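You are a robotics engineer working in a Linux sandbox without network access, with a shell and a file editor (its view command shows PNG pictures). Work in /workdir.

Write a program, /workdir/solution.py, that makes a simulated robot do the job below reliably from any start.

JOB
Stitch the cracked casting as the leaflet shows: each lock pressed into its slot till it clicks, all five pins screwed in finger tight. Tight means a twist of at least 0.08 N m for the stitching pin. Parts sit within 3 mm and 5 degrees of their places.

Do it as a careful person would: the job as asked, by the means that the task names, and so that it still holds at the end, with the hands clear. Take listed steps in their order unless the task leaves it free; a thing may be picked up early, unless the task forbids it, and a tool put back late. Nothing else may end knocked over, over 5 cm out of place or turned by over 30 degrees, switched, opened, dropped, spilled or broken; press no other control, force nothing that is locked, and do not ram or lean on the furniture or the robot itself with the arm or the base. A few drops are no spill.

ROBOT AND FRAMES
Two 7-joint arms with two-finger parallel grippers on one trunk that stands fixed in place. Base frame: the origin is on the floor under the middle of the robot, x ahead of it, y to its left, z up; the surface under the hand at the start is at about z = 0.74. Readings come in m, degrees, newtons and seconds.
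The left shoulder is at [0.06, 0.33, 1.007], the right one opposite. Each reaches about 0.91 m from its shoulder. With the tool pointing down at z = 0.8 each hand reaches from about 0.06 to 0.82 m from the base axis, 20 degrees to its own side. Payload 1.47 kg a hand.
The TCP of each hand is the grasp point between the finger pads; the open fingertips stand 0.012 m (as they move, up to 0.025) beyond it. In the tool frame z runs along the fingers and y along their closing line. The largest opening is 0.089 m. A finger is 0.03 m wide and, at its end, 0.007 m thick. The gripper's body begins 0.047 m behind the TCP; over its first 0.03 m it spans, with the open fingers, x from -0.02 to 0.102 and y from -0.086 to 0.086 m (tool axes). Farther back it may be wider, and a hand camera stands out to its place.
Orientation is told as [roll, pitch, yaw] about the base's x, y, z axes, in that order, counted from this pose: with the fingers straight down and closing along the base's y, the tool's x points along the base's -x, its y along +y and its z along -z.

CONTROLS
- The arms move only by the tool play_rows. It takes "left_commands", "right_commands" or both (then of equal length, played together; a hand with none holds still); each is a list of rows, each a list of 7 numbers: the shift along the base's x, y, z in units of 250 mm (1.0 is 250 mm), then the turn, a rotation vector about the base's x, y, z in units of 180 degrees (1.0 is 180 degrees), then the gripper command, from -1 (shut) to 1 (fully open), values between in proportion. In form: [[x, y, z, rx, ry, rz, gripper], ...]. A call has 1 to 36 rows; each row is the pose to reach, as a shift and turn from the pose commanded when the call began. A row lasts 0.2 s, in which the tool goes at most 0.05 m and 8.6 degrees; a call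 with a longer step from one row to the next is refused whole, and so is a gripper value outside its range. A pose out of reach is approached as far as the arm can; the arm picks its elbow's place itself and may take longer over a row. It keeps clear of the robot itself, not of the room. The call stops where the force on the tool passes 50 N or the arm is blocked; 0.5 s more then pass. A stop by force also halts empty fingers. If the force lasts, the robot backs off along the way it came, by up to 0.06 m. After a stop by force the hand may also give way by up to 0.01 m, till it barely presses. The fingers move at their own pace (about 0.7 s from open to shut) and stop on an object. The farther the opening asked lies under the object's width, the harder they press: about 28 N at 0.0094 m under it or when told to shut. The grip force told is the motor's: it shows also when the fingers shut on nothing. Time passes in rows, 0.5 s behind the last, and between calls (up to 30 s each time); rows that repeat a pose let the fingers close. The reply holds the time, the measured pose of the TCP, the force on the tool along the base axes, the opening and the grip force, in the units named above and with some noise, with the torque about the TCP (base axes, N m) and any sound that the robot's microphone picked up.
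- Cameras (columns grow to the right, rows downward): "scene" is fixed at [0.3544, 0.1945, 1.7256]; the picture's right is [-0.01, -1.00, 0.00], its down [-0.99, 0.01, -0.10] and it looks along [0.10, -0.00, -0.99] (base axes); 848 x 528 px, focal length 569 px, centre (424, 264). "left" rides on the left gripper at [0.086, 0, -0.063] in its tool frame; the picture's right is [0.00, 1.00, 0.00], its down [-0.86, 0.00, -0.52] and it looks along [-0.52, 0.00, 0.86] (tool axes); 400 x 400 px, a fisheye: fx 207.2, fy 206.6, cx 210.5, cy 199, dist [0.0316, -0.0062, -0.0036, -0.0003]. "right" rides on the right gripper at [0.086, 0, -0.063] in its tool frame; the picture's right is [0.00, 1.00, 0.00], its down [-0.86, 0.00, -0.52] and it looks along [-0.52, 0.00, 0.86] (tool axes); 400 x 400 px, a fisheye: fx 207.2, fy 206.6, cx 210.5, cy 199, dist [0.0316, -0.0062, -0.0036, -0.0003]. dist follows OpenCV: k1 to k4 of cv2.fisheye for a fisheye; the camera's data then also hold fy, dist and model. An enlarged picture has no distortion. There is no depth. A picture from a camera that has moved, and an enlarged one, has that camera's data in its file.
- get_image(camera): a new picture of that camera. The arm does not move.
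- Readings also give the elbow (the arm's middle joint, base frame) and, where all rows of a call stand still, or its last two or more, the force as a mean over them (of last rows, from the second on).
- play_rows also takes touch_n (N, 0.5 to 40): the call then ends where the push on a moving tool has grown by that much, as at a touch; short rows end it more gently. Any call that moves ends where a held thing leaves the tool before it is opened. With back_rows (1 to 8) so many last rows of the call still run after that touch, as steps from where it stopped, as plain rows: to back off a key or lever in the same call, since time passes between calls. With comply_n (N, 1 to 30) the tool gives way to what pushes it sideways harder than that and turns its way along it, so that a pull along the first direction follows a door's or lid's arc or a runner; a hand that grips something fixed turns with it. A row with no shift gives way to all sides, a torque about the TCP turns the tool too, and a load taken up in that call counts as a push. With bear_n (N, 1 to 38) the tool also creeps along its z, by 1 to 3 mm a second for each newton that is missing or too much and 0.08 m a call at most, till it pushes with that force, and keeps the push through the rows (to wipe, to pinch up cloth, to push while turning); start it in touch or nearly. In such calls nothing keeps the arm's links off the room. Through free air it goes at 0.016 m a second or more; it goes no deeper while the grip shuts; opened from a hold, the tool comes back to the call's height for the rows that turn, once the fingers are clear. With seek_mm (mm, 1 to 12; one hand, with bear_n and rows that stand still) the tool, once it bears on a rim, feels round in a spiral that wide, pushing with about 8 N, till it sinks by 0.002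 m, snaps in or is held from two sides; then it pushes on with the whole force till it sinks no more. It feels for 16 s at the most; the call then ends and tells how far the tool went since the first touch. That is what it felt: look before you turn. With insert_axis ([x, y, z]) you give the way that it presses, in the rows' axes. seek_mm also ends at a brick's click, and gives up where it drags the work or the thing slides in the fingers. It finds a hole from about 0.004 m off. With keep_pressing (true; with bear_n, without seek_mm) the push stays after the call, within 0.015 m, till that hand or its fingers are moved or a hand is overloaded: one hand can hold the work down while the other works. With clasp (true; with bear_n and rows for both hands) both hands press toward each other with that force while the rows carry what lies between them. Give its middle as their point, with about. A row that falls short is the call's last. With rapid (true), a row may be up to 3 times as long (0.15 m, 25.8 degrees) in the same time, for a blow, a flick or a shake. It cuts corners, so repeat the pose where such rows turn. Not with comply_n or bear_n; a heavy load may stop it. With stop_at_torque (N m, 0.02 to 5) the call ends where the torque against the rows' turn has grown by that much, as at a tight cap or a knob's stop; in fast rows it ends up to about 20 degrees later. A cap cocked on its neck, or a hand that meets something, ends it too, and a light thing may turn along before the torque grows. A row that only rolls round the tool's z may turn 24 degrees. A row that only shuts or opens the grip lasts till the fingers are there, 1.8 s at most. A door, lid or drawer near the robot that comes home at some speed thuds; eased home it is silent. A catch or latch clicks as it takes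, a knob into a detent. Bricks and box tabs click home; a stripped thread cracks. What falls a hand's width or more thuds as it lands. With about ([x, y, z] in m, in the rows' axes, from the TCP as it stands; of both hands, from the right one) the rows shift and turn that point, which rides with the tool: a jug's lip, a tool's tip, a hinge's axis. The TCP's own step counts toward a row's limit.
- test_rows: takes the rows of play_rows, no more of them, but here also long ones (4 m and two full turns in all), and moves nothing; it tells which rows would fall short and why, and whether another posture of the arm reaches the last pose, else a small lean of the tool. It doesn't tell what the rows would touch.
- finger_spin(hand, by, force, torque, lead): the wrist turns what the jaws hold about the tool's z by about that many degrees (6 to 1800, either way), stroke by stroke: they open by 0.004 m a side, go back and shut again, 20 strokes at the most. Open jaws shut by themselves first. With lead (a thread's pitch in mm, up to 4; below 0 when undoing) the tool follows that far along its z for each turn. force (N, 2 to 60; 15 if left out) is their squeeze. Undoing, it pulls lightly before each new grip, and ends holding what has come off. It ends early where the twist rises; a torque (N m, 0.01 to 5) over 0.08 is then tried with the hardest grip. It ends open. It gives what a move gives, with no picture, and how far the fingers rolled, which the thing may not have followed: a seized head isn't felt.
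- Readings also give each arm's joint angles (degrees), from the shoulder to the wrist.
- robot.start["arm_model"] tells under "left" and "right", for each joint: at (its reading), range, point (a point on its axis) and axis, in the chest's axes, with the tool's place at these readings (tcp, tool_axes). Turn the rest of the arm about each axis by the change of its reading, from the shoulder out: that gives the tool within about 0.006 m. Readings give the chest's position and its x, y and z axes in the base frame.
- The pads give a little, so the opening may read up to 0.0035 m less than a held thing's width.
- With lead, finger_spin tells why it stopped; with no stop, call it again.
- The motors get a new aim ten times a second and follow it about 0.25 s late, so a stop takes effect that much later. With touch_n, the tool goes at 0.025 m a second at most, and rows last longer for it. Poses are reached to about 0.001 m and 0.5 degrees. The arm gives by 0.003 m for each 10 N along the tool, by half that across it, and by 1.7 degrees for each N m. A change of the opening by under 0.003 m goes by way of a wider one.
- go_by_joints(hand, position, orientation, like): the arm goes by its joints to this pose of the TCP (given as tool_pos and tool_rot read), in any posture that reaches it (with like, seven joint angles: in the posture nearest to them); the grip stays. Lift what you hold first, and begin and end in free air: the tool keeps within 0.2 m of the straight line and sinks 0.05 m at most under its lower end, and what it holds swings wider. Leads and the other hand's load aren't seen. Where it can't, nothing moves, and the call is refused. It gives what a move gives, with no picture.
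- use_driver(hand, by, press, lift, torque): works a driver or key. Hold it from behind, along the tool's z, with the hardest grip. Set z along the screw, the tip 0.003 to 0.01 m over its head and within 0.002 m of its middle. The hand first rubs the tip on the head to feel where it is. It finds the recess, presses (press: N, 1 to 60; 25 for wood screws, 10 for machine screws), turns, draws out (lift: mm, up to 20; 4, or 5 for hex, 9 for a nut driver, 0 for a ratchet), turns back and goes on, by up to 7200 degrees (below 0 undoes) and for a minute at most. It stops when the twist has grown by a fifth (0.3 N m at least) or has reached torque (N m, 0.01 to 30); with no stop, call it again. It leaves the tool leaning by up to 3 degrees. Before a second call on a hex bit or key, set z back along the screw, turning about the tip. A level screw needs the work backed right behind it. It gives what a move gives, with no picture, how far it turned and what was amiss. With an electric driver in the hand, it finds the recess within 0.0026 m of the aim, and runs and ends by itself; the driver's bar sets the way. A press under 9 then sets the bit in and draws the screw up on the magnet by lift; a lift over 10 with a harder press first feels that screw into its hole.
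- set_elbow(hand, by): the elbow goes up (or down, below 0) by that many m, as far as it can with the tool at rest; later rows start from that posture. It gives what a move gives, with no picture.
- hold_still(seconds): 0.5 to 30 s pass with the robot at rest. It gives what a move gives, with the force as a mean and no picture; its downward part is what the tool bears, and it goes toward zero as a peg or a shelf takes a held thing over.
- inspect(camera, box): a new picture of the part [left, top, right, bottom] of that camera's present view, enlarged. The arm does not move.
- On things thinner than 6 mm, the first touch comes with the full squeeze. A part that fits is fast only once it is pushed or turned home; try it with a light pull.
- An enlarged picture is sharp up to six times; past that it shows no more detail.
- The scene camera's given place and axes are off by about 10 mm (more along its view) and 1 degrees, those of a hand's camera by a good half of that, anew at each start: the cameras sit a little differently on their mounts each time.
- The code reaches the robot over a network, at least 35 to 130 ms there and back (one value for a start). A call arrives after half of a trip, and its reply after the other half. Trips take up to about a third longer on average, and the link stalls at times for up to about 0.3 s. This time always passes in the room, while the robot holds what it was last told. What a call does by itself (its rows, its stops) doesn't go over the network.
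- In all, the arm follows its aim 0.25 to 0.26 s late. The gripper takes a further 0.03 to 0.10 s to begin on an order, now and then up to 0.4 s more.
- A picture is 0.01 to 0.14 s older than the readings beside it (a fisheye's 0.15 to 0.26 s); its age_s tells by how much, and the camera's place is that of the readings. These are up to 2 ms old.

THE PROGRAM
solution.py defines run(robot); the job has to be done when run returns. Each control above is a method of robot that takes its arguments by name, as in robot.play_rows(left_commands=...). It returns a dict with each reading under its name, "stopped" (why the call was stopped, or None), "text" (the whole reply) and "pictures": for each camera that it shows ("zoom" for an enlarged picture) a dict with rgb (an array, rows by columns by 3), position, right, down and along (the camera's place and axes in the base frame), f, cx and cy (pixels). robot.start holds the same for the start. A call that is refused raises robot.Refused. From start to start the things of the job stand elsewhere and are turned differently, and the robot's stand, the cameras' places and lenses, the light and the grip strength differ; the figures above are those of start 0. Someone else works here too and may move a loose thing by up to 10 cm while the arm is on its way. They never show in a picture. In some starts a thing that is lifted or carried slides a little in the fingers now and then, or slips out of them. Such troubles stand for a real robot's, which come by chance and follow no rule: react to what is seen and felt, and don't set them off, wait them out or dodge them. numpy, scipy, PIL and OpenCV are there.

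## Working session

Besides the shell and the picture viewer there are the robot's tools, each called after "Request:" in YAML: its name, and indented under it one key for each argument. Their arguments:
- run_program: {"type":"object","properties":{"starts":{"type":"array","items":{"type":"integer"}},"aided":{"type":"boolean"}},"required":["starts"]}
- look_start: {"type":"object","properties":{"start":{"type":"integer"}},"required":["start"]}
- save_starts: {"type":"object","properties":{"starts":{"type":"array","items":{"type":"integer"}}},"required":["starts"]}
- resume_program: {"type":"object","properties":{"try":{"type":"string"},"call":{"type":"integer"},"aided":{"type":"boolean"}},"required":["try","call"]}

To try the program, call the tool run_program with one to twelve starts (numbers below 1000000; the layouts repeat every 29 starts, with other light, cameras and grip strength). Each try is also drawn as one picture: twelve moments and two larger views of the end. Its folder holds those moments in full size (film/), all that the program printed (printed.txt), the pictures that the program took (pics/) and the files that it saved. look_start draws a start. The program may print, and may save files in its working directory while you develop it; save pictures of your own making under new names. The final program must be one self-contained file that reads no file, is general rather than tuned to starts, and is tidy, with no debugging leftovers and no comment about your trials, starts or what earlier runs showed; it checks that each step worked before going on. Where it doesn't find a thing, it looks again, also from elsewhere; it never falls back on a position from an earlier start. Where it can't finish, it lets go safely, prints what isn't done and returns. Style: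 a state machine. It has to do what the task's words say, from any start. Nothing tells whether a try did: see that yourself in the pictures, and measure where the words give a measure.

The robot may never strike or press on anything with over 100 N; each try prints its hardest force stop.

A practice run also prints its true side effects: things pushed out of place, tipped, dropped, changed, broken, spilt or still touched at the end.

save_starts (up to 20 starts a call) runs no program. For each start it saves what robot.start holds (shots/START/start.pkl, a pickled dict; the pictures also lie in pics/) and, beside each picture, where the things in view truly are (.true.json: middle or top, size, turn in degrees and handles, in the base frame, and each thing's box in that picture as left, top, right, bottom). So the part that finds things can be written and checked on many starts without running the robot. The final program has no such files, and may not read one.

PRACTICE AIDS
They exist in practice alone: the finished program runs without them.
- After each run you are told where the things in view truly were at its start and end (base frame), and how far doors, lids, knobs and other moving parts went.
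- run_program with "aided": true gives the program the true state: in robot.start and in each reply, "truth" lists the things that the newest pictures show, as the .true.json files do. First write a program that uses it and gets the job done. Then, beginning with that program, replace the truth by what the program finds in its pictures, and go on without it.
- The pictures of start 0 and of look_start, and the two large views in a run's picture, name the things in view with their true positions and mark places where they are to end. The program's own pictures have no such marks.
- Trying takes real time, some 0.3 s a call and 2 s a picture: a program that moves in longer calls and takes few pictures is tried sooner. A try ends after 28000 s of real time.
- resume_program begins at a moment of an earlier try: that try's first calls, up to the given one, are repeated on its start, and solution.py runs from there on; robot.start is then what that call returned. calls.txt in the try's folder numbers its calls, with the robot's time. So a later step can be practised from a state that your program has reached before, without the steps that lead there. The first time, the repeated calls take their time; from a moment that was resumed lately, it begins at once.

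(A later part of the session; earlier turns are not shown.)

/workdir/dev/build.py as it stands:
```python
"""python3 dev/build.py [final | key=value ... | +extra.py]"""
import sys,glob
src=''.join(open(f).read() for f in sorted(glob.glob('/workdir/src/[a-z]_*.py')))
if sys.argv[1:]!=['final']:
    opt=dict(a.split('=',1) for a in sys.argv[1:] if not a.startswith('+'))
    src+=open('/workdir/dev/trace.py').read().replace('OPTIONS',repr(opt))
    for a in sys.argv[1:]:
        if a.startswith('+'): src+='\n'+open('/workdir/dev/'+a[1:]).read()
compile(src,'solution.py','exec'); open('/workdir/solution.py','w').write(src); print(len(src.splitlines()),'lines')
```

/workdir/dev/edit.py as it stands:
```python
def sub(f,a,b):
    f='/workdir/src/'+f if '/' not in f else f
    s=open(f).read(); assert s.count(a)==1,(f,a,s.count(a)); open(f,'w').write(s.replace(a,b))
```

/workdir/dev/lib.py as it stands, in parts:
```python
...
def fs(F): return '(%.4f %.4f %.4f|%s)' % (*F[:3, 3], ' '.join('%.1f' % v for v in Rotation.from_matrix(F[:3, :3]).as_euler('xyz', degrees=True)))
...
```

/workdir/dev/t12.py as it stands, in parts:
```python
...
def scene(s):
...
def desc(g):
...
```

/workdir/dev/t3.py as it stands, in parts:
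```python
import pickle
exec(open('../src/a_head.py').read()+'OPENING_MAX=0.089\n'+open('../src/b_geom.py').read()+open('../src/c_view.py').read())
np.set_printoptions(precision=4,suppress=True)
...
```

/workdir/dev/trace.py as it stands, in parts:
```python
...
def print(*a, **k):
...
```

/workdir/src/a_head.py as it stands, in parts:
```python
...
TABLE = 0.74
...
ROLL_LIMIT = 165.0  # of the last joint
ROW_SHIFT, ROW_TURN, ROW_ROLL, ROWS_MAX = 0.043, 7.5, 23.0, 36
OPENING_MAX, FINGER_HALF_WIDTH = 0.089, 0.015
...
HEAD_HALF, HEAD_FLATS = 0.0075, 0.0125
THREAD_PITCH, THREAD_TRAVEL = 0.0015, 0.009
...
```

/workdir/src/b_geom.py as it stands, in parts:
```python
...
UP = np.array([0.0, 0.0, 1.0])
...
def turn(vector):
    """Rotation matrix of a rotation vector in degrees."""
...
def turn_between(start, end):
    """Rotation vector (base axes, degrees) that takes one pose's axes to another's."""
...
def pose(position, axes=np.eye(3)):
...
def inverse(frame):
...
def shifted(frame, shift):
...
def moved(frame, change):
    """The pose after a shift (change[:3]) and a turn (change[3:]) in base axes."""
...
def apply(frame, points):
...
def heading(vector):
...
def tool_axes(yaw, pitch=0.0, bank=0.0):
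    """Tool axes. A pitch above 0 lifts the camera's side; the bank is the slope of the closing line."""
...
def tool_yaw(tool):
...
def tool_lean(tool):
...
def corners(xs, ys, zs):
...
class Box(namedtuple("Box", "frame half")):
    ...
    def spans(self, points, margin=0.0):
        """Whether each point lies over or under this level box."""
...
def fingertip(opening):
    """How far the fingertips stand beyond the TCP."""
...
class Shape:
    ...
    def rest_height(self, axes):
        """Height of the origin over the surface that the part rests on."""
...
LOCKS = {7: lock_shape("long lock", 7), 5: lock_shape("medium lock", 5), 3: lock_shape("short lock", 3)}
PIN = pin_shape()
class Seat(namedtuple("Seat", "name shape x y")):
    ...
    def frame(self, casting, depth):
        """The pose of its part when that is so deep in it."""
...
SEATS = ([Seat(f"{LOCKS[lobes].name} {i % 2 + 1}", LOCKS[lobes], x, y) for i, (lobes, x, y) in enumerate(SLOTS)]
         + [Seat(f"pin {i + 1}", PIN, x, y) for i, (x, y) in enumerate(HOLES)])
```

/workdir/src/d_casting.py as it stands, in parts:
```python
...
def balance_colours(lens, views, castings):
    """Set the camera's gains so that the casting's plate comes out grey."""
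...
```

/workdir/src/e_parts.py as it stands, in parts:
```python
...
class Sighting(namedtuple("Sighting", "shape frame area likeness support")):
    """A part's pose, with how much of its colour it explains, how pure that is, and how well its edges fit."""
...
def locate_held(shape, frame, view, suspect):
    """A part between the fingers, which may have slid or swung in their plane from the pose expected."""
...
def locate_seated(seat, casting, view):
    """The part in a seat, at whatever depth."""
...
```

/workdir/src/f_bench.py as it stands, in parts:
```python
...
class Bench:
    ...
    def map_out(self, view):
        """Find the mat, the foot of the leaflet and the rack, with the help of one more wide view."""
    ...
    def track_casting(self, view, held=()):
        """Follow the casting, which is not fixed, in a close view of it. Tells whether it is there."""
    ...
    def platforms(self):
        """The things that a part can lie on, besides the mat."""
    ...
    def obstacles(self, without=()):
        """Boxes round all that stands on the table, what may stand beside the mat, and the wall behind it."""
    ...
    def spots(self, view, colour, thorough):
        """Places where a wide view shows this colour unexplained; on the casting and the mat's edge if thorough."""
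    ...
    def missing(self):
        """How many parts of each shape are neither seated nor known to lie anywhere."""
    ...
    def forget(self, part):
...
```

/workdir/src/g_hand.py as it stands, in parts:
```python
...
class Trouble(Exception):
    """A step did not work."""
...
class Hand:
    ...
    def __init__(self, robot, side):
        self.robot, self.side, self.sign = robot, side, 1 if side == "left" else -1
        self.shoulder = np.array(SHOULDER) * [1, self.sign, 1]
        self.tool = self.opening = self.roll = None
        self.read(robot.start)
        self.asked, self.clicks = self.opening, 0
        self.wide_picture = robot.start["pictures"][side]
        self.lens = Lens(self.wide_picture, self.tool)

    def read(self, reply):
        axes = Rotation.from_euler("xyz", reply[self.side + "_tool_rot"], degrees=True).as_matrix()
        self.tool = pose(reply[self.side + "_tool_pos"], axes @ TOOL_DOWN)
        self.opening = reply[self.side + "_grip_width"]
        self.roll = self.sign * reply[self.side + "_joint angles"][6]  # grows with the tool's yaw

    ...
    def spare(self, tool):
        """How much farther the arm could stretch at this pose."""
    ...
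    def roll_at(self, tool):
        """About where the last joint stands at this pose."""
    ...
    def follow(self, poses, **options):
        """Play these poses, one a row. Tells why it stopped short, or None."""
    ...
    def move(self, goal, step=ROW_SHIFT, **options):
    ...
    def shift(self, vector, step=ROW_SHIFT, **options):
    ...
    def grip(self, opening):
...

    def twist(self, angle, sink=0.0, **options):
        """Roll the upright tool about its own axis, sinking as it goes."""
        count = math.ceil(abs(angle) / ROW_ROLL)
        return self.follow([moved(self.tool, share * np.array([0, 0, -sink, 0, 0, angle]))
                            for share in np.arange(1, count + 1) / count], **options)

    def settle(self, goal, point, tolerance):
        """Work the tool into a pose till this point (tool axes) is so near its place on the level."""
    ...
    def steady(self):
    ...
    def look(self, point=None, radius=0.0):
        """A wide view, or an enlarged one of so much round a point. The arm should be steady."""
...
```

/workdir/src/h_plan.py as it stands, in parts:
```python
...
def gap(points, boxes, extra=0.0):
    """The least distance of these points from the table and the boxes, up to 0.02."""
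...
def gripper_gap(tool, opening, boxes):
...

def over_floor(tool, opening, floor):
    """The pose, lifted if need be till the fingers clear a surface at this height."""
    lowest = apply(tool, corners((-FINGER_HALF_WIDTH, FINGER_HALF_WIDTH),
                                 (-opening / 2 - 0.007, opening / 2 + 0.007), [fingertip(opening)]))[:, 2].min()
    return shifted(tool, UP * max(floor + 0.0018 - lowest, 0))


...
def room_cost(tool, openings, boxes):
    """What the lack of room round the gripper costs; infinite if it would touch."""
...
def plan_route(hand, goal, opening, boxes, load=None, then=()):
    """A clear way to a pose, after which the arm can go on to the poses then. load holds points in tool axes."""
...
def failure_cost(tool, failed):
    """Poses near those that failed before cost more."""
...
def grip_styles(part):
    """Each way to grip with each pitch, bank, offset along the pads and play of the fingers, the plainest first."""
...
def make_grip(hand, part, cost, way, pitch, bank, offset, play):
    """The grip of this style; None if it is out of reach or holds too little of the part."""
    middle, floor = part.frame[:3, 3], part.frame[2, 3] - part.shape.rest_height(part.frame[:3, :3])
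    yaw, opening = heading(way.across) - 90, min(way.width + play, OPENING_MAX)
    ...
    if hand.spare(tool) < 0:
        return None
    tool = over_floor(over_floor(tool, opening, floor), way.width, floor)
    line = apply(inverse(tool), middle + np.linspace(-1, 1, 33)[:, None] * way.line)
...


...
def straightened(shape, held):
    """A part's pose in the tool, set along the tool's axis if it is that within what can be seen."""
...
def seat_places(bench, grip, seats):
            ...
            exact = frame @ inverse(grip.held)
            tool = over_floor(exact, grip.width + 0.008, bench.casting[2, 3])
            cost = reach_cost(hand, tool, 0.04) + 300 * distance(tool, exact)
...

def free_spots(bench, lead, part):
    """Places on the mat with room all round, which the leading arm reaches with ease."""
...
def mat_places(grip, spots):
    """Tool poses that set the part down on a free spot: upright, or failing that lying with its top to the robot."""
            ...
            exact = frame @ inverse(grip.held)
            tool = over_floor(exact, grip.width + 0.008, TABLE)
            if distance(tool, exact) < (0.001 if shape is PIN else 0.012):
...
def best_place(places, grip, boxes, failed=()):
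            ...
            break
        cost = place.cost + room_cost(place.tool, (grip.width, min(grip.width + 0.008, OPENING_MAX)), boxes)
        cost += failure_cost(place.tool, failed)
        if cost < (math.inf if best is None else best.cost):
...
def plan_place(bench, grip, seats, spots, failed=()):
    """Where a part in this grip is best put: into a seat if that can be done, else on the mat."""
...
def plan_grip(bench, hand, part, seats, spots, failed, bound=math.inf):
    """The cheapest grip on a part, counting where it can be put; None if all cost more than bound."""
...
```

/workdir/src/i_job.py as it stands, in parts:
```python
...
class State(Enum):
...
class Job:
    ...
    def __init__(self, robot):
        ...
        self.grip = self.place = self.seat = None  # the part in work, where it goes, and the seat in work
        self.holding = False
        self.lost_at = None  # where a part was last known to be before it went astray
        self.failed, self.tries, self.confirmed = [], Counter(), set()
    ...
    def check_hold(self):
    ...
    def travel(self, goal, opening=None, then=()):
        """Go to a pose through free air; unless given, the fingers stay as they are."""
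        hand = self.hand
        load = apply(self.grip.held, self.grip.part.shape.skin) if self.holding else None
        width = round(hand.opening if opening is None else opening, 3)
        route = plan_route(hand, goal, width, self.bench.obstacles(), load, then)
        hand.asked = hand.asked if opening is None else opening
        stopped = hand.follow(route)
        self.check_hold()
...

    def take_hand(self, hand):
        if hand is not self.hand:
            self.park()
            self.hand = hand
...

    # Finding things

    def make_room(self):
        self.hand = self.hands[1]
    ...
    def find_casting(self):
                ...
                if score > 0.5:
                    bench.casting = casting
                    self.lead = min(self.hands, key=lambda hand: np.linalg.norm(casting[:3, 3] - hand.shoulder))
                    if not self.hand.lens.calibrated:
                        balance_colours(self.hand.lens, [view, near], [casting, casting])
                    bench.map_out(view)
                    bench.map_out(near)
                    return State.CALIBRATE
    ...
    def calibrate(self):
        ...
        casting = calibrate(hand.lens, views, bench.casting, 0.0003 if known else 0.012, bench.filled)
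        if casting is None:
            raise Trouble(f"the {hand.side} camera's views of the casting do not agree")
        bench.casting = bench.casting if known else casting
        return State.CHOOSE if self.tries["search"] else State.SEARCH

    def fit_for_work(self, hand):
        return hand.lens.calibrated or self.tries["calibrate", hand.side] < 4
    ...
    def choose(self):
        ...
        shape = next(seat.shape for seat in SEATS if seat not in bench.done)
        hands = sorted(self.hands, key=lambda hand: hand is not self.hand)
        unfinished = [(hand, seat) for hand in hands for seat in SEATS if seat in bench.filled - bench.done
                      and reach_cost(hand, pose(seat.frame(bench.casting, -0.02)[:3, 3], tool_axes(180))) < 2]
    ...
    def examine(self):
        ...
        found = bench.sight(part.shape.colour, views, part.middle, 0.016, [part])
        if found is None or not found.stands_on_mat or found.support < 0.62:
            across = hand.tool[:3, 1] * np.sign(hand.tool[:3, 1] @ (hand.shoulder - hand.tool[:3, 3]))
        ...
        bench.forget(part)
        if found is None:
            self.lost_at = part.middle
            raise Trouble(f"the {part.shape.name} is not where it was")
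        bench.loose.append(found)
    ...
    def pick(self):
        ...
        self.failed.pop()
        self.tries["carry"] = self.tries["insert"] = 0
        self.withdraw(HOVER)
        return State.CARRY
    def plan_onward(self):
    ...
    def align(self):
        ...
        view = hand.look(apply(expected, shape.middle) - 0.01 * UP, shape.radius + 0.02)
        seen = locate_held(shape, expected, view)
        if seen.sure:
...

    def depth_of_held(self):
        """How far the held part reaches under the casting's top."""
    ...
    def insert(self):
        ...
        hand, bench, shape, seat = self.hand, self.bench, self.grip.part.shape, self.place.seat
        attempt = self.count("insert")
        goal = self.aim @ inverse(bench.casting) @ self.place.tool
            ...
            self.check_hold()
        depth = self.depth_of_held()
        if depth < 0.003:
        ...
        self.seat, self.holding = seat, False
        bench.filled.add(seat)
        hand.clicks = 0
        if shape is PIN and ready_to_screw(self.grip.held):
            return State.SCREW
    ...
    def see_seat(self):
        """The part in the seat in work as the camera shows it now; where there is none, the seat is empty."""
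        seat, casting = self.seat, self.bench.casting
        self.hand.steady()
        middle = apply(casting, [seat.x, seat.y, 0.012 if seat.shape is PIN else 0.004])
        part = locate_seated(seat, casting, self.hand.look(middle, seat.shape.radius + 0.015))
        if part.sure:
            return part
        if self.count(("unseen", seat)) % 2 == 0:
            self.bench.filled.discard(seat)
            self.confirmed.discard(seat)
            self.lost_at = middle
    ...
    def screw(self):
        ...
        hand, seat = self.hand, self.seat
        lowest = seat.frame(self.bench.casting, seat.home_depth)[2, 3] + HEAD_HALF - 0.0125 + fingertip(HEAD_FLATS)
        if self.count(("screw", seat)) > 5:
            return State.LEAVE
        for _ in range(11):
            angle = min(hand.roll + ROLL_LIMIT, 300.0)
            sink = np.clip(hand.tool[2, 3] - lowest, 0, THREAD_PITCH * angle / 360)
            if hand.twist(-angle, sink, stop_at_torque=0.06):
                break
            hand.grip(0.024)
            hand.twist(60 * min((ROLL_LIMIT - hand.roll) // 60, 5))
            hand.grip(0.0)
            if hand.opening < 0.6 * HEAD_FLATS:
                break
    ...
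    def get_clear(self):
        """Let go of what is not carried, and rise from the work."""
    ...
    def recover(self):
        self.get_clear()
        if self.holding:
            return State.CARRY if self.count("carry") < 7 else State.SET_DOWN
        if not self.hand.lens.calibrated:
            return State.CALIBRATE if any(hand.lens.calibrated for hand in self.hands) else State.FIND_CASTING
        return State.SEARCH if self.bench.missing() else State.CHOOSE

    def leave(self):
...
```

```bash
cd /workdir/dev; cat > /tmp/ed1.py <<'EOF'
from edit import sub
J='i_job.py'
sub(J,'''        self.holding = False
        self.lost_at = None  # where''','''        self.holding = self.casting_seen = False
        self.lost_at = None  # where''')
sub(J,'''        """Go to a pose through free air; unless given, the fingers stay as they are."""
        hand = self.hand
        load = apply(self.grip.held, self.grip.part.shape.skin) if self.holding else None
        width = round(hand.opening if opening is None else opening, 3)
        route = plan_route(hand, goal, width, self.bench.obstacles(), load, then)
        hand.asked = hand.asked if opening is None else opening
''','''        """Go to a pose through free air. Empty fingers take this opening, if one is given."""
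        hand = self.hand
        load = apply(self.grip.held, self.grip.part.shape.skin) if self.holding else None
        stay = self.holding or opening is None
        route = plan_route(hand, goal, round(hand.opening if stay else opening, 3), self.bench.obstacles(), load, then)
        hand.asked = hand.asked if stay else opening
''')
sub(J,'''    def take_hand(self, hand):
        if hand is not self.hand:
''','''    def take_hand(self, hand):
        if hand is not self.hand and not self.holding:
''')
sub(J,'''    # Finding things

    def make_room''','''    def resume(self):
        """The state in which the work goes on."""
        if not self.casting_seen:
            return State.FIND_CASTING
        if self.holding:
            return State.CARRY if self.count("carry") < 7 else State.SET_DOWN
        return State.SEARCH if self.bench.missing() else State.CHOOSE

    # Finding things

    def make_room''')
sub(J,'''                    bench.casting = casting
                    self.lead =''','''                    bench.casting, self.casting_seen = casting, True
                    self.lead =''')
sub(J,'''                    if not self.hand.lens.calibrated:
                        balance_colours(self.hand.lens, [view, near], [casting, casting])
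                    bench.map_out(view)
''','''                    if self.hand.lens.calibrated and bench.track_casting(self.hand.look(casting[:3, 3], 0.12)):
                        return self.resume()
                    balance_colours(self.hand.lens, [view, near], [casting, casting])
                    bench.map_out(view)
''')
sub(J,'''        if casting is None:
            raise Trouble(f"the {hand.side} camera's views of the casting do not agree")
        bench.casting = bench.casting if known else casting
        return State.CHOOSE if self.tries["search"] else State.SEARCH
''','''        if casting is None:
            self.casting_seen = known
            raise Trouble(f"the {hand.side} camera's views of the casting do not agree")
        bench.casting = bench.casting if known else casting
        return self.resume()
''')
sub(J,'''        hands = sorted(self.hands, key=lambda hand: hand is not self.hand)
''','''        hands = sorted(filter(self.fit_for_work, self.hands), key=lambda hand: hand is not self.hand)
''')
sub(J,'''        if found is None or not found.stands_on_mat or found.support < 0.62:''','''        if found is None or not found.stands_on_mat or found.support < 0.62:''')
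sub(J,'''        if found is None:
            self.lost_at = part.middle
''','''        if found is None or not found.sure:
            bench.doubted.append(part.middle)
            self.lost_at = part.middle
''')
sub(J,'''        self.tries["carry"] = self.tries["insert"] = 0
''','''        self.tries["carry"] = self.tries["insert"] = self.tries["casting gone"] = 0
''')
s=open('/workdir/src/'+J).read()
a=s.index('        seen = locate_held(shape, expected, view)'); b=s.index('    def depth_of_held')
s=s[:a]+'''        seen = locate_held(shape, expected, view, suspect=self.tries["insert"] > 0)
        if seen.sure:
            self.grip = self.grip._replace(held=straightened(shape, inverse(view.tool) @ seen.frame))
        if before.seat and not bench.track_casting(view, [(shape, seen.frame)]) and self.count("casting gone") == 1:
            self.casting_seen = False
            raise Trouble("the casting is not where it was")
        self.plan_onward()
        if self.place.seat is not before.seat or np.linalg.norm(turn_between(hand.tool, self.place.tool)) > 25 or (
                math.hypot(*(self.place.tool - hand.tool)[:2, 3]) > 0.025):
            return State.CARRY if self.tries["carry"] < 7 else State.SET_DOWN
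        return State.INSERT if self.place.seat else State.SET_DOWN

'''+s[b:]
a=s.index('        attempt = self.count("insert")'); b=s.index('        depth = self.depth_of_held()')
s=s[:a]+'''        goal, hand.clicks = self.place.tool, 0
        self.count("insert")
        foot = apply(self.grip.held, shape.middle) + shape.half[2] * (-UP @ goal[:3, :3])
        above = shifted(goal, UP * (bench.casting[2, 3] - apply(goal, foot)[2] + 0.003))
        if not hand.move(above, 0.005, touch_n=5):
            hand.settle(above, foot, 0.0005)
            self.check_hold()
            hand.shift(-UP * ((hand.tool - goal)[2, 3] + 0.002 * (shape is PIN)), 0.0009, touch_n=9)
        self.check_hold()
        if -0.002 < self.depth_of_held() < 0.003 and (shape is not PIN or tool_lean(hand.tool) < 5):
            hand.follow([hand.tool] * 3, bear_n=8, seek_mm=2, insert_axis=[0.0, 0.0, -1.0])
            self.check_hold()
'''+s[b:]
open('/workdir/src/'+J,'w').write(s)
sub(J,'''        bench.filled.add(seat)
        hand.clicks = 0
''','''        bench.filled.add(seat)
        hand.relax()
''')
sub(J,'''        seat, casting = self.seat, self.bench.casting
        self.hand.steady()
        middle = apply(casting, [seat.x, seat.y, 0.012 if seat.shape is PIN else 0.004])
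        part = locate_seated(seat, casting, self.hand.look(middle, seat.shape.radius + 0.015))
        if part.sure:
            return part
        if self.count(("unseen", seat)) % 2 == 0:
            self.bench.filled.discard(seat)
''','''        bench, seat = self.bench, self.seat
        self.hand.steady()
        middle = apply(bench.casting, [seat.x, seat.y, 0.012 if seat.shape is PIN else 0.004])
        view = self.hand.look(middle, seat.shape.radius + 0.02)
        tracked = bench.track_casting(view)
        part = locate_seated(seat, bench.casting, view)
        if part.sure:
            return part
        self.casting_seen = tracked
        if self.count(("unseen", seat)) % 2 == 0:
            bench.filled.discard(seat)
''')
sub(J,'''        lowest = seat.frame(self.bench.casting, seat.home_depth)[2, 3] + HEAD_HALF - 0.0125 + fingertip(HEAD_FLATS)
        if self.count(("screw", seat)) > 5:
            return State.LEAVE
        for _ in range(11):
            angle = min(hand.roll + ROLL_LIMIT, 300.0)
            sink = np.clip(hand.tool[2, 3] - lowest, 0, THREAD_PITCH * angle / 360)
            if hand.twist(-angle, sink, stop_at_torque=0.06):
                break
            hand.grip(0.024)
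            hand.twist(60 * min((ROLL_LIMIT - hand.roll) // 60, 5))
            hand.grip(0.0)
''','''        x, y, lowest = seat.frame(self.bench.casting, seat.home_depth)[:3, 3] + UP * (fingertip(HEAD_FLATS) - 0.005)
        height = max(hand.tool[2, 3], lowest)
        if self.count(("screw", seat)) > 5:
            return State.LEAVE
        for _ in range(11):
            angle = min(hand.roll + ROLL_LIMIT, 300.0)
            sink = min(height - lowest, THREAD_PITCH * angle / 360)
            if hand.twist(hand.tool, -angle, sink, stop_at_torque=0.06):
                break
            height -= sink
            hand.grip(0.024)
            hand.twist(pose([x, y, height], tool_axes(tool_yaw(hand.tool))), 60 * min((ROLL_LIMIT - hand.roll) // 60, 5))
            hand.grip(0.0)
''')
sub(J,'''        self.get_clear()
        if self.holding:
            return State.CARRY if self.count("carry") < 7 else State.SET_DOWN
        if not self.hand.lens.calibrated:
            return State.CALIBRATE if any(hand.lens.calibrated for hand in self.hands) else State.FIND_CASTING
        return State.SEARCH if self.bench.missing() else State.CHOOSE
''','''        self.get_clear()
        return self.resume()
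''')
H='g_hand.py'
sub(H,'''self.tool = self.opening = self.roll = None''','''self.tool = self.opening = self.roll = self.force = None''')
sub(H,'''        self.opening = reply[self.side + "_grip_width"]
''','''        self.opening, self.force = reply[self.side + "_grip_width"], np.array(reply[self.side + "_wrist_force"])
''')
sub(H,'''    def twist(self, angle, sink=0.0, **options):
        """Roll the upright tool about its own axis, sinking as it goes."""
        count = math.ceil(abs(angle) / ROW_ROLL)
        return self.follow([moved(self.tool, share''','''    def relax(self):
        """Take the strain off the arm, which gives like a spring."""
        if np.linalg.norm(self.force) > 4:
            self.shift(self.force * ARM_GIVE)

    def twist(self, start, angle, sink=0.0, **options):
        """Roll the upright tool about its own axis from this pose on, sinking as it goes."""
        count = math.ceil(abs(angle) / ROW_ROLL)
        return self.follow([moved(start, share''')
sub('a_head.py','''ROW_SHIFT, ROW_TURN''','''ARM_GIVE = (0.00015, 0.00015, 0.0003)  # m per N with the tool upright
ROW_SHIFT, ROW_TURN''')
EOF
python3 - < /tmp/ed1.py; cd ..; sed -i 's/k=.none ok. if r is None else .FALSE./k="none ok" if r is None or not r.sure else "FALSE"/; s/elif r is None: k=.MISS./elif r is None or not r.sure: k="MISS"/' dev/reg.py; python3 dev/build.py; cd dev; (time python3 reg.py '012*' all -v) 2>&1 | tail -40; nproc
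```

```text
1954 lines
012_start0 55 examine ok medium lock (0.5229 0.4881 0.7448|90.0 0.0 31.6) like 0.90 sup 0.71 ([0.523, 0.488, 0.745], 90)
012_start0 58 search MISS medium lock (0.5870 0.4920 0.7450|90.0 0.0 31.9) like 0.96 sup 0.50 ([0.587, 0.492, 0.745], 90)
012_start0 59 examine ok medium lock (0.5868 0.4925 0.7449|90.0 0.0 32.1) like 0.97 sup 0.95 ([0.587, 0.492, 0.745], 90)
012_start0 60 examine ok medium lock (0.5869 0.4924 0.7448|90.0 0.0 32.4) like 0.93 sup 0.73 ([0.587, 0.492, 0.745], 90)
012_start0 62 search ok medium lock (0.5890 0.4816 0.7450|-90.0 0.0 74.8) like 0.92 sup 0.58 ([0.589, 0.482, 0.745], 90)
012_start0 63 examine ok medium lock (0.5887 0.4822 0.7449|90.0 0.0 74.8) like 0.97 sup 0.96 ([0.589, 0.482, 0.745], 90)
012_start0 64 examine ok medium lock (0.5888 0.4822 0.7448|90.0 -0.0 75.1) like 0.90 sup 0.65 ([0.589, 0.482, 0.745], 90)
012_start0 67 search ok medium lock (0.5881 0.4926 0.7450|90.0 0.0 74.8) like 0.88 sup 0.59 ([0.589, 0.493, 0.745], 90)
012_start0 68 examine ok medium lock (0.5886 0.4929 0.7450|90.0 0.0 74.7) like 0.97 sup 0.81 ([0.589, 0.493, 0.745], 90)
012_start0 69 examine ok medium lock (0.5888 0.4928 0.7448|90.0 -0.0 74.9) like 0.90 sup 0.69 ([0.589, 0.493, 0.745], 90)
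012_start0 74 examine ok medium lock (0.5877 0.4918 0.7448|90.0 -0.0 75.3) like 0.90 sup 0.68 ([0.588, 0.492, 0.745], 90)
012_start0 79 examine ok medium lock (0.5869 0.4923 0.7448|90.0 0.0 75.2) like 0.89 sup 0.66 ([0.587, 0.492, 0.745], 90)
012_start0 83 examine ok medium lock (0.5880 0.4933 0.7450|90.0 0.0 75.1) like 0.98 sup 0.95 ([0.588, 0.494, 0.745], 90)
012_start0 89 examine ok medium lock (0.5873 0.4922 0.7449|90.0 0.0 75.5) like 0.90 sup 0.58 ([0.588, 0.492, 0.745], 90)
012_start0 117 search ok medium lock (0.5874 0.4915 0.7450|90.0 0.0 75.8) like 0.88 sup 0.64 ([0.588, 0.492, 0.745], 90)
012_start1 19 search WRONG short lock (0.5181 0.3778 0.7450|-90.0 0.0 -170.0) like 0.94 sup 0.54 ([0.519, 0.373, 0.748], 0)
012_start1 20 search FALSE short lock (0.6237 0.3921 0.7479|0.0 0.0 126.3) like 0.87 sup 0.59 None
012_start1 45 search MISS medium lock (0.5913 0.4921 0.7481|0.0 0.0 -5.6) like 0.65 sup 0.48 ([0.592, 0.492, 0.748], 0)
012_start1 93 search ok pin (0.6369 0.1403 0.7723|90.0 0.0 -128.2) like 0.65 sup 0.58 ([0.647, 0.133, 0.772], 90)
012_start1 94 examine ok pin (0.6371 0.1410 0.7722|90.0 0.0 -128.4) like 0.67 sup 0.80 ([0.647, 0.133, 0.772], 90)
012_start1 95 examine ok pin (0.6392 0.1390 0.7722|90.0 0.0 -128.3) like 0.60 sup 0.54 ([0.647, 0.133, 0.772], 90)
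012_start1 129 search ok pin (0.6377 0.1401 0.7721|90.0 0.0 -127.6) like 0.56 sup 0.80 ([0.647, 0.133, 0.772], 90)
012_start1 130 examine ok pin (0.6373 0.1407 0.7721|90.0 0.0 -128.4) like 0.68 sup 0.81 ([0.647, 0.133, 0.772], 90)
012_start1 131 examine ok pin (0.6373 0.1407 0.7721|90.0 0.0 -128.3) like 0.62 sup 0.72 ([0.647, 0.133, 0.772], 90)
012_start1 156 search ok pin (0.6374 0.1400 0.7721|90.0 0.0 -127.5) like 0.48 sup 0.74 ([0.647, 0.133, 0.772], 90)
012_start1 158 examine WRONG pin (0.6472 0.1168 0.7949|26.6 -14.5 -28.7) like 0.59 sup 0.53 ([0.647, 0.133, 0.772], 90)
012_start1 194 search ok pin (0.6376 0.1399 0.7721|90.0 0.0 -127.6) like 0.56 sup 0.76 ([0.647, 0.133, 0.772], 90)
012_start1 228 search ok pin (0.6377 0.1401 0.7721|90.0 0.0 -127.5) like 0.51 sup 0.75 ([0.647, 0.133, 0.772], 90)
012_start1 235 search ok pin (0.6371 0.1400 0.7723|90.0 0.0 -128.2) like 0.63 sup 0.63 ([0.647, 0.133, 0.772], 90)
012_start27 11 search ok pin (0.5117 -0.0727 0.7689|30.0 0.0 -39.6) like 0.71 sup 0.91 ([0.516, -0.068, 0.758], 31)
012_start27 104 search ok pin (0.5117 -0.0719 0.7688|30.0 0.0 -40.1) like 0.79 sup 0.61 ([0.516, -0.068, 0.758], 31)
012_start27 141 search ok pin (0.5115 -0.0724 0.7688|30.0 0.0 -40.2) like 0.81 sup 0.60 ([0.516, -0.068, 0.758], 31)
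012_start27 157 search ok pin (0.5116 -0.0723 0.7688|30.0 0.0 -40.0) like 0.79 sup 0.62 ([0.516, -0.068, 0.758], 31)
012_start27 171 search ok pin (0.5114 -0.0716 0.7688|30.0 0.0 -40.2) like 0.81 sup 0.61 ([0.516, -0.068, 0.758], 31)
012_start3 12 search MISS None ([0.554, -0.24, 0.759], 0)
[(('gold', '', 'FALSE'), 1), (('gold', '', 'MISS'), 1), (('gold', '', 'WRONG'), 1), (('gold', '', 'none ok'), 7), (('gold', '', 'ok'), 47), (('gold', 'tilt', 'MISS'), 3), (('gold', 'tilt', 'ok'), 24), (('steel', '', 'MISS'), 1), (('steel', '', 'none ok'), 167), (('steel', '', 'ok'), 29), (('steel', 'tilt', 'WRONG'), 1), (('steel', 'tilt', 'ok'), 15)]

real	3m8.577s
user	2m41.141s
sys	0m6.948s
2
```

```bash
cd /workdir/dev; (python3 t12.py $(seq 0 14) > /tmp/p1.txt 2>&1 &  python3 t12.py $(seq 15 28) > /tmp/p2.txt 2>&1; wait); cat /tmp/p1.txt /tmp/p2.txt
```

```text
0 L:3 L:3 L:3 Lo:5 L:3 Lo:4 L:3 L:3 L:3 L:4 L:5 23s
1 L:3 Lb10:6 L:3 L:4 L:3 L:3 L:3 L:3 L:5 Lb10:8 Lp35:10 41s
2 L:3 L:3 L:2 Lp-35ot:11 L:3 L:3 L:2 L:3 L:3 L:4 Lp45:11 32s
3 L:2 L:3 L:3 L:4 L:3 L:3 L:3 L:5 L:6 Lp12:9 Rb10:13 28s
4 L:3 L:3 L:3 Lo:4 L:2 L:3 L:3 L:3 L:4 L:4 L:4 23s
5 L:3 L:3 L:3 L:3 L:2 L:3 L:4 L:4 Lp55:12 Lp45:13 Rp12:16 35s
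6 L:3 L:3 L:3 L:3 L:3 L:3 L:4 Lb-10:6 Lp24:9 Lp24:9 Rb10:14 42s
7 L:3 L:3 L:3 L:4 L:3 Lo:4 L:3 L:3 L:4 Lp24:9 Lp35:9 21s
8 L:3 Lo:4 L:4 L:4 L:3 L:3 L:3 L:3 L:3 L:4 Lb10:9 22s
9 L:3 Lb10:7 L:3 Lp24o:9 L:3 L:4 L:4 L:5 L:5 L:6 Lp24:10 32s
10 L:3 L:3 L:3 Lo:4 L:3 L:3 L:3 L:4 L:4 L:5 R:11 17s
11 L:3 Lp24o:8 L:2 L:3 L:3 L:3 L:4 L:4 L:5 L:5 L:6 28s
12 L:3 L:3 L:2 L:3 L:3 Lb10:7 L:2 L:3 L:3 L:4 Lp24:9 21s
13 L:3 L:3 L:3 L:3 L:3 L:3 L:3 L:3 L:4 L:4 L:4 15s
14 Lo:4 Lo:5 L:3 L:3 L:3 L:3 L:4 L:4 R:11 R:5 Rp-24o:11 19s
15 L:3 Lp12b10:10 L:3 L:4 Lo:5 L:6 L:3 L:3 L:3 L:3 L:4 27s
16 L:3 Lo:4 L:3 L:3 Lo:4 Lp12o:7 L:3 L:3 L:4 L:5 Lp-35:10 28s
17 L:3 Lp12o:6 L:3 Lo:4 Lo:4 Lp12:6 L:3 L:4 Lp12:8 Lp24:9 Lp24:9 61s
18 L:2 L:3 L:3 L:3 L:4 Lo:4 L:3 L:3 L:4 L:4 L:6 20s
19 L:2 L:2 L:4 Lb10:7 L:3 L:3 L:2 L:3 L:4 L:4 Lp24:9 29s
20 L:2 L:3 L:3 L:3 L:3 Lo:4 L:3 L:3 L:4 L:5 Rp12:14 19s
21 L:3 Lo:5 L:2 L:2 L:3 Lo:4 L:4 L:4 L:4 Lp24:10 Rb10:15 25s
22 L:3 L:4 L:3 L:3 Lo:5 Lp12:7 L:2 L:3 L:3 L:3 L:4 19s
23 L:3 Lo:4 L:3 L:4 L:3 L:4 L:2 L:3 L:3 L:4 Lp24:9 27s
24 L:3 Lo:4 L:3 L:3 L:4 Lp12:7 L:3 L:3 L:3 L:4 L:4 16s
25 L:3 L:3 L:3 L:3 L:3 Lb-10:7 L:3 L:3 L:4 Lb-10:8 Lp24:10 24s
26 L:3 Lo:6 L:3 Lb-10:7 L:3 L:3 L:4 L:4 Lp-12:8 Lp24:10 Lp55:14 31s
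27 L:3 L:3 L:3 L:3 L:3 L:3 L:2 L:3 L:4 L:4 Lb-10:7 13s
28 L:3 L:4 L:3 L:3 L:3 L:4 L:3 L:4 L:4 Lb-10:7 R:11 32s
```

```bash
cd /workdir/dev; cat > t18.py <<'EOF'
"""plans for toppled parts"""
from t12 import *
rng=np.random.default_rng(int(sys.argv[1]))
for trial in range(int(sys.argv[2])):
    s=int(rng.integers(29)); B,H=scene(s); shape=[LOCKS[7],LOCKS[5],LOCKS[3],PIN,PIN][trial%5]
    order=[LOCKS[7],LOCKS[5],LOCKS[3],PIN]; before=order[:order.index(shape)]
    B.filled={q for q in SEATS if q.shape in before}; B.done=set(B.filled); B.loose=[p for p in B.loose if p.shape not in before]
    B.forget([p for p in B.loose if p.shape is shape][0])
    while True:
        xy=B.casting[:2,3]+[rng.uniform(-.1,.1),rng.uniform(-.3,.35)]; axes=turn([0,0,rng.uniform(0,360)])@turn([90,0,0])
        on=B.platforms()[0].spans(np.r_[xy,0],-0.02)
        level=TABLE if not on else 0.766
        f=pose([*xy,level+shape.rest_height(axes)],axes)
        if gap(apply(f,shape.skin)+UP*0.002,B.obstacles())>0.0015: break
    part=Sighting(shape,f,1,1,1); B.loose.append(part); out=[]; t0=time.time(); seats=[q for q in SEATS if q.shape is shape]
    for step in range(5):
        best=None
        for h in H:
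            extra=0 if h is H[0] else 6
            g=plan_grip(B,h,part,seats,free_spots(B,H[0],part),[],(best.cost if best else math.inf)-extra)
            if g: best=g._replace(cost=g.cost+extra)
        if not best: out.append('FAIL'); break
        pl=plan_place(B,best,seats,free_spots(B,H[0],part)); B.forget(part)
        pp=math.degrees(math.atan2(pl.tool[2,0],-pl.tool[2,2]))
        out.append(desc(best)+'>p%.0f'%pp+(('mat' if pl.frame[2,2]>0.9 else 'LAY') if pl.seat is None else 'seat')+':%.0f'%best.cost)
        if pl.seat: break
        part=part._replace(frame=pl.frame); B.loose.append(part)
    print(s,shape.name,xy.round(2),'on casting' if on else '','top to %.0f'%heading(f[:3,2]),' '.join(out),'%.0fs'%(time.time()-t0),flush=True)
EOF
(timeout 550 python3 t18.py 1 25 > /tmp/p1.txt 2>&1 &  timeout 550 python3 t18.py 2 25 > /tmp/p2.txt 2>&1; wait); cat /tmp/p1.txt /tmp/p2.txt
```

```text
13 long lock [0.49 0.15] on casting top to -152 L>p0LAY:37 L>p0LAY:35 L>p0LAY:35 L>p0LAY:35 L>p0LAY:35 74s
14 medium lock [0.58 0.26]  top to 11 LE>p0LAY:41 L>p-0LAY:36 L>p-0LAY:36 L>p-0LAY:36 L>p-0LAY:36 63s
14 short lock [0.73 0.4 ]  top to 171 LEp55o>p-35mat:26 L>p0seat:3 8s
14 pin [0.66 0.27]  top to 131 Lp45o>p-45seat:13 16s
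22 pin [0.44 0.16]  top to 75 Lp-35ot>p55mat:24 L>p0seat:3 16s
26 long lock [0.63 0.1 ] on casting top to -179 L>p0LAY:36 L>p0LAY:36 L>p0LAY:36 L>p0LAY:36 L>p0LAY:36 68s
1 medium lock [0.57 0.44]  top to -21 L>p0LAY:37 L>p0LAY:35 L>p0LAY:35 L>p0LAY:35 L>p0LAY:35 47s
4 short lock [0.45 0.38]  top to -140 LEp-35o>p55mat:25 L>p0seat:4 12s
24 pin [0.61 0.29]  top to -149 Lp35o>p-55seat:12 11s
25 pin [0.54 0.01]  top to 140 Rp-35ot>p55mat:28 L>p0seat:3 19s
24 long lock [0.53 0.32]  top to -14 L>p-0LAY:37 L>p0LAY:35 L>p0LAY:35 L>p0LAY:35 L>p0LAY:35 82s
23 medium lock [0.43 0.09]  top to 62 LEo>p0LAY:40 L>p0LAY:36 L>p0LAY:36 L>p0LAY:36 L>p0LAY:36 53s
17 short lock [0.61 0.17] on casting top to 171 L>p0LAY:36 LEp55o>p-35mat:25 L>p0seat:4 19s
3 pin [0.66 0.3 ]  top to 33 L>p0LAY:39 Lp-35o>p55seat:12 30s
28 pin [0.57 0.42]  top to -2 Lp-35o>p55seat:13 12s
24 long lock [0.54 0.35]  top to -57 L>p0LAY:36 L>p0LAY:35 L>p0LAY:35 L>p0LAY:35 L>p0LAY:35 72s
7 medium lock [0.55 0.34]  top to -22 Lp-12>p-12LAY:40 L>p-0LAY:35 L>p-0LAY:35 L>p-0LAY:35 L>p-0LAY:35 56s
25 short lock [0.62 0.12] on casting top to -23 Lo>p0LAY:39 LEp-35o>p55mat:25 L>p0seat:4 21s
1 pin [0.63 0.37]  top to -51 Lot>p0LAY:39 Lp35o>p-55seat:12 21s
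13 pin [0.47 0.44]  top to 155 Lp-35o>p55seat:10 17s
3 long lock [0.64 0.16] on casting top to -140 L>p0LAY:36 L>p0LAY:36 L>p0LAY:36 L>p0LAY:36 L>p0LAY:36 52s
6 medium lock [ 0.59 -0.04]  top to -54 Lot>p0LAY:40 L>p0LAY:35 L>p0LAY:35 L>p0LAY:35 L>p0LAY:35 81s
12 short lock [0.44 0.28]  top to 74 LEp55o>p-35mat:25 L>p0seat:3 13s
7 pin [0.55 0.37]  top to 57 Lp-35o>p55seat:11 15s
26 pin [0.72 0.26]  top to 117 Lp45o>p-45seat:13 14s
25 long lock [0.58 0.5 ]  top to -8 L>p-0LAY:37 L>p0LAY:36 L>p0LAY:36 L>p0LAY:36 L>p0LAY:36 59s
17 medium lock [0.54 0.52]  top to -168 L>p0LAY:35 L>p0LAY:35 L>p0LAY:35 L>p0LAY:35 L>p0LAY:35 61s
2 short lock [ 0.54 -0.07]  top to -152 LEp55ot>p-35mat:28 Lo>p0seat:3 13s
0 pin [0.56 0.11] on casting top to 98 Lp-12b10ot>p-12LAY:47 Lp35o>p-55seat:11 21s
18 pin [0.51 0.01]  top to 69 Lp45o>p-45seat:13 20s
```

```bash
cd /workdir/dev; cat > t19.py <<'EOF'
from t12 import *
B,H=scene(0); B.loose=[]
for shape in (LOCKS[3],LOCKS[5],LOCKS[7]):
    axes=turn([0,0,-90])@turn([90,0,0]); f=pose([0.5,0.40,TABLE+0.005],axes); part=Sighting(shape,f,1,1,1); print(shape.name,heading(f[:3,2]))
    seats=[q for q in SEATS if q.shape is shape]; spots=free_spots(B,H[0],part); boxes=B.obstacles()
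    for st in grip_styles(part):
        if st[1].cost==5 and abs(st[2])>=35 and st[3]==0 and st[5]>0.01 and abs(st[4])<0.01:
            g=make_grip(H[0],part,*st)
            if g is None: continue
            rc=room_cost(g.tool,(g.width,g.opening),boxes)
            pl=best_place([p for p in mat_places(g,spots) if p.frame[2,2]>0.9],g,boxes)
            print('  ',st[1].across.round(0),st[2:5],'cost %.1f room %.1f'%(g.cost,rc),[round(1000*gripper_gap(g.tool,o,boxes),1) for o in (g.width,g.opening)],(1000*g.held[:3,3]).round(1),pl and round(pl.cost,1))
EOF
python3 t19.py
```

```text
short lock -180.0
   [ 0. -1.  0.] (35, 0, -0.006) cost 12.2 room 0.0 [np.float64(1.8), np.float64(3.1)] [-8.1  0.  25.1] None
   [ 0. -1.  0.] (-35, 0, 0.006) cost 12.2 room 0.0 [np.float64(1.8), np.float64(3.1)] [ 8.1  0.  25.1] None
   [-0.  1. -0.] (35, 0, -0.006) cost 18.8 room 0.0 [np.float64(1.8), np.float64(3.1)] [-8.1  0.  25.1] None
   [-0.  1. -0.] (-35, 0, 0.006) cost 17.4 room 0.0 [np.float64(1.8), np.float64(3.1)] [ 8.1  0.  25.1] 13.8
   [ 0. -1.  0.] (45, 0, -0.006) cost 13.0 room 0.0 [np.float64(1.8), np.float64(2.9)] [-9.2  0.  25.4] None
   [-0.  1. -0.] (45, 0, -0.006) cost 19.8 room 0.0 [np.float64(1.8), np.float64(2.9)] [-9.2  0.  25.4] None
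   [ 0. -1.  0.] (55, 0, -0.006) cost 13.7 room 0.0 [np.float64(1.8), np.float64(2.7)] [-10.4   0.   25.2] 12.1
   [-0.  1. -0.] (55, 0, -0.006) cost 20.4 room 0.0 [np.float64(1.8), np.float64(2.7)] [-10.4   0.   25.2] None
medium lock -180.0
   [ 0. -1.  0.] (35, 0, -0.006) cost 12.2 room 0.0 [np.float64(1.8), np.float64(4.7)] [-8.1  0.  22.6] None
   [ 0. -1.  0.] (-35, 0, 0.006) cost 12.2 room 0.0 [np.float64(1.8), np.float64(4.7)] [ 8.1  0.  22.6] None
   [-0.  1. -0.] (35, 0, -0.006) cost 18.8 room 0.0 [np.float64(1.8), np.float64(4.7)] [-8.1  0.  22.6] None
   [-0.  1. -0.] (-35, 0, 0.006) cost 17.5 room 0.0 [np.float64(1.8), np.float64(4.7)] [ 8.1  0.  22.6] None
   [ 0. -1.  0.] (45, 0, -0.006) cost 13.0 room 0.0 [np.float64(1.8), np.float64(4.3)] [-9.2  0.  22.9] None
   [-0.  1. -0.] (45, 0, -0.006) cost 19.8 room 0.0 [np.float64(1.8), np.float64(4.3)] [-9.2  0.  22.9] None
   [ 0. -1.  0.] (55, 0, -0.006) cost 13.7 room 0.0 [np.float64(1.8), np.float64(3.8)] [-10.4   0.   22.7] None
   [-0.  1. -0.] (55, 0, -0.006) cost 20.4 room 0.0 [np.float64(1.8), np.float64(3.8)] [-10.4   0.   22.7] None
long lock -180.0
   [ 0. -1.  0.] (35, 0, -0.006) cost 12.2 room 0.0 [np.float64(1.8), np.float64(5.5)] [-8.1  0.  17.4] None
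   [ 0. -1.  0.] (-35, 0, 0.006) cost 12.2 room 0.0 [np.float64(1.8), np.float64(5.5)] [ 8.1  0.  17.4] None
   [-0.  1. -0.] (35, 0, -0.006) cost 18.8 room 0.0 [np.float64(1.8), np.float64(5.5)] [-8.1  0.  17.4] None
   [-0.  1. -0.] (-35, 0, 0.006) cost 17.5 room 0.0 [np.float64(1.8), np.float64(5.5)] [ 8.1  0.  17.4] None
   [ 0. -1.  0.] (45, 0, -0.006) cost 13.1 room 0.0 [np.float64(1.8), np.float64(5.0)] [-9.2  0.  17.7] None
   [-0.  1. -0.] (45, 0, -0.006) cost 19.8 room 0.0 [np.float64(1.8), np.float64(5.0)] [-9.2  0.  17.7] None
   [ 0. -1.  0.] (55, 0, -0.006) cost 13.7 room 0.0 [np.float64(1.8), np.float64(4.4)] [-10.4   0.   17.5] None
   [-0.  1. -0.] (55, 0, -0.006) cost 20.4 room 0.0 [np.float64(1.8), np.float64(4.4)] [-10.4   0.   17.5] None
```

```bash
cd /workdir/dev; cat > /tmp/ed1.py <<'EOF'
from edit import sub
P='h_plan.py'
sub(P,'''def over_floor(tool, opening, floor):
    """The pose, lifted if need be till the fingers clear a surface at this height."""
    lowest = apply(tool, corners((-FINGER_HALF_WIDTH, FINGER_HALF_WIDTH),
                                 (-opening / 2 - 0.007, opening / 2 + 0.007), [fingertip(opening)]))[:, 2].min()
    return shifted(tool, UP * max(floor + 0.0018 - lowest, 0))
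''','''def over_floor(tool, openings, floor):
    """The pose, lifted if need be till the fingers clear a surface at this height at both openings."""
    lowest = min(tool[2] @ [0, 0, fingertip(opening), 1] - np.abs(tool[2, :2]) @ [FINGER_HALF_WIDTH, opening / 2 + 0.007]
                 for opening in openings)
    return shifted(tool, UP * max(floor + 0.0018 - lowest, 0))


def letting_go(grip):
    """The openings before and after a part is let go."""
    return grip.width, min(grip.width + 0.008, OPENING_MAX)
''')
sub(P,'''over_floor(over_floor(tool, opening, floor), way.width, floor)''','''over_floor(tool, (way.width, opening), floor)''')
sub(P,'''over_floor(exact, grip.width + 0.008, bench.casting[2, 3])''','''over_floor(exact, letting_go(grip), bench.casting[2, 3])''')
sub(P,'''over_floor(exact, grip.width + 0.008, TABLE)''','''over_floor(exact, letting_go(grip), TABLE)''')
sub(P,'''room_cost(place.tool, (grip.width, min(grip.width + 0.008, OPENING_MAX)), boxes)
        cost += failure_cost(place.tool, failed)''','''room_cost(place.tool, letting_go(grip), boxes) + failure_cost(place.tool, failed)''')
EOF
python3 - < /tmp/ed1.py; (timeout 550 python3 t18.py 1 20 > /tmp/p1.txt 2>&1 &  timeout 550 python3 t18.py 2 20 > /tmp/p2.txt 2>&1; wait); cat /tmp/p1.txt /tmp/p2.txt
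```

```text
13 long lock [0.49 0.15] on casting top to -152 LEp55o>p-35mat:25 Lo>p0seat:4 16s
14 medium lock [0.58 0.26]  top to 11 LE>p0LAY:41 LEp55o>p-35mat:26 Lo>p0seat:4 19s
14 short lock [0.73 0.4 ]  top to 171 LEp55o>p-35mat:26 L>p0seat:3 8s
14 pin [0.66 0.27]  top to 131 Lp45o>p-45seat:13 15s
22 pin [0.44 0.16]  top to 75 Lp-35ot>p55mat:24 L>p0seat:3 13s
26 long lock [0.63 0.1 ] on casting top to -179 LEp55o>p-35mat:26 L>p0seat:3 10s
1 medium lock [0.57 0.44]  top to -21 L>p0LAY:37 LEp55o>p-35mat:25 L>p0seat:3 16s
4 short lock [0.45 0.38]  top to -140 LEp55o>p-35mat:26 L>p0seat:4 13s
24 pin [0.61 0.29]  top to -149 Lp35o>p-55seat:12 13s
25 pin [0.54 0.01]  top to 140 Rp-35ot>p55mat:28 L>p0seat:3 23s
24 long lock [0.53 0.32]  top to -14 L>p-0LAY:37 LEp55o>p-35mat:25 Lo>p0seat:4 24s
23 medium lock [0.43 0.09]  top to 62 LEo>p0LAY:40 LEp55o>p-35mat:26 Lo>p0seat:4 24s
17 short lock [0.61 0.17] on casting top to 171 L>p0LAY:36 LEp55o>p-35mat:25 L>p0seat:4 18s
3 pin [0.66 0.3 ]  top to 33 L>p0LAY:39 Lp-35o>p55seat:12 28s
28 pin [0.57 0.42]  top to -2 Lp-35o>p55seat:13 11s
15 long lock [0.56 0.14] on casting top to 149 LEp55o>p-35mat:26 L>p0seat:3 12s
16 medium lock [0.6  0.42]  top to 172 LEp55o>p-35mat:26 L>p0seat:3 9s
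13 short lock [0.45 0.  ]  top to 12 L>p0LAY:38 LEp55o>p-35mat:25 Lo>p0seat:4 24s
5 pin [0.69 0.28]  top to -177 Lp35o>p-55seat:13 10s
9 pin [0.7  0.42]  top to 158 Lp35o>p-55seat:14 13s
24 long lock [0.54 0.35]  top to -57 L>p0LAY:36 LEp55o>p-35mat:26 Lo>p0seat:4 23s
7 medium lock [0.55 0.34]  top to -22 Lp-12>p-12LAY:40 LEp55o>p-35mat:26 L>p0seat:3 18s
25 short lock [0.62 0.12] on casting top to -23 Lo>p0LAY:39 LEp55o>p-35mat:26 L>p0seat:4 20s
1 pin [0.63 0.37]  top to -51 Lot>p0LAY:39 Lp35o>p-55seat:12 19s
13 pin [0.47 0.44]  top to 155 Lp-35o>p55seat:10 15s
3 long lock [0.64 0.16] on casting top to -140 LEp55o>p-35mat:26 Lo>p0seat:4 9s
6 medium lock [ 0.59 -0.04]  top to -54 Lot>p0LAY:40 LEp55o>p-35mat:26 Lo>p0seat:4 24s
12 short lock [0.44 0.28]  top to 74 LEp55o>p-35mat:25 L>p0seat:3 14s
7 pin [0.55 0.37]  top to 57 Lp-35o>p55seat:11 15s
26 pin [0.72 0.26]  top to 117 Lp45o>p-45seat:13 14s
25 long lock [0.58 0.5 ]  top to -8 L>p-0LAY:37 LEp55o>p-35mat:26 L>p0seat:4 20s
17 medium lock [0.54 0.52]  top to -168 LEp55o>p-35mat:26 L>p0seat:3 10s
2 short lock [ 0.54 -0.07]  top to -152 LEp55ot>p-35mat:28 Lo>p0seat:4 13s
0 pin [0.56 0.11] on casting top to 98 Lp-12b10ot>p-12LAY:47 Lp35o>p-55seat:11 19s
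18 pin [0.51 0.01]  top to 69 Lp45o>p-45seat:13 20s
0 long lock [0.66 0.5 ]  top to -69 L>p0LAY:37 L>p0LAY:36 L>p0LAY:36 L>p0LAY:36 L>p0LAY:36 40s
19 medium lock [0.61 0.48]  top to -164 LEp55o>p-35mat:26 L>p0seat:3 9s
6 short lock [0.49 0.45]  top to 131 L>p0LAY:37 LEp55o>p-35mat:26 L>p0seat:3 20s
27 pin [0.52 0.34]  top to -153 Lp35o>p-55seat:12 12s
2 pin [0.59 0.44]  top to 56 Lp-35o>p55seat:12 12s
```

```bash
cd /workdir/dev; cat > t19.py <<'EOF'
from t12 import *
B,H=scene(0); shape=LOCKS[7]; B.forget([p for p in B.loose if p.shape is shape][0])
axes=turn([0,0,21])@turn([90,0,0]); f=pose([0.66,0.50,TABLE+0.005],axes); part=Sighting(shape,f,1,1,1); B.loose.append(part); print(heading(f[:3,2]),[p.middle[:2].round(2) for p in B.loose],B.casting[:2,3])
seats=[q for q in SEATS if q.shape is shape]; spots=free_spots(B,H[0],part); print(len(spots),spots[:,:2].round(2).tolist())
g=plan_grip(B,H[0],part,seats,spots,[]); pl=plan_place(B,g,seats,spots); print(fs(pl.frame),heading(pl.frame[:3,2]))
B.forget(part); part=part._replace(frame=pl.frame); boxes=B.obstacles()
for st in grip_styles(part):
        if st[1].cost==5 and abs(st[2])>=35 and st[3]==0 and st[5]>0.01 and abs(st[4])<0.01:
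            g=make_grip(H[0],part,*st)
            if g is None: continue
            rc=room_cost(g.tool,(g.width,g.opening),boxes)
            pl=best_place([p for p in mat_places(g,spots) if p.frame[2,2]>0.9],g,boxes)
            print('  ',st[1].across.round(0),st[2:5],'cost %.1f room %.1f'%(g.cost,rc),[round(1000*gripper_gap(g.tool,o,boxes),1) for o in (g.width,g.opening)],(1000*g.held[:3,3]).round(1),pl and round(pl.cost,1),'roll %.0f spare %.3f'%(H[0].roll_at(g.tool),H[0].spare(g.tool)))
EOF
python3 t19.py
```

```text
-69.00000000000001 [array([0.51, 0.32]), array([0.42, 0.4 ]), array([0.44, 0.31]), array([0.46, 0.22]), array([0.51, 0.42]), array([ 0.63, -0.01]), array([ 0.44, -0.1 ]), array([0.48, 0.04]), array([0.68, 0.17]), array([0.41, 0.11]), array([0.66, 0.5 ])] [0.582 0.17 ]
5 [[0.59, 0.49], [0.62, 0.43], [0.62, 0.46], [0.62, 0.49], [0.65, 0.49]]
(0.5870 0.4920 0.7450|90.0 0.0 -39.0) -129.0
   [ 1. -1.  0.] (35, 0, -0.006) cost 11.9 room 0.0 [np.float64(1.8), np.float64(5.5)] [-8.1 -0.  17.4] None roll 45 spare 0.273
   [ 1. -1.  0.] (-35, 0, 0.006) cost 12.0 room inf [np.float64(-6.3), np.float64(-6.3)] [ 8.1  0.  17.4] None roll 27 spare 0.038
   [-1.  1. -0.] (35, 0, -0.006) cost 16.8 room 0.0 [np.float64(1.8), np.float64(5.5)] [-8.1 -0.  17.4] None roll -153 spare 0.038
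   [-1.  1. -0.] (-35, 0, 0.006) cost 13.2 room 0.1 [np.float64(1.8), np.float64(2.8)] [ 8.1  0.  17.4] None roll -135 spare 0.273
   [ 1. -1.  0.] (45, 0, -0.006) cost 12.7 room 0.0 [np.float64(1.8), np.float64(5.0)] [-9.2 -0.  17.7] None roll 48 spare 0.289
   [ 1. -1.  0.] (55, 0, -0.006) cost 13.2 room inf [np.float64(-0.4), np.float64(-0.4)] [-10.4  -0.   17.5] 12.3 roll 51 spare 0.297
```

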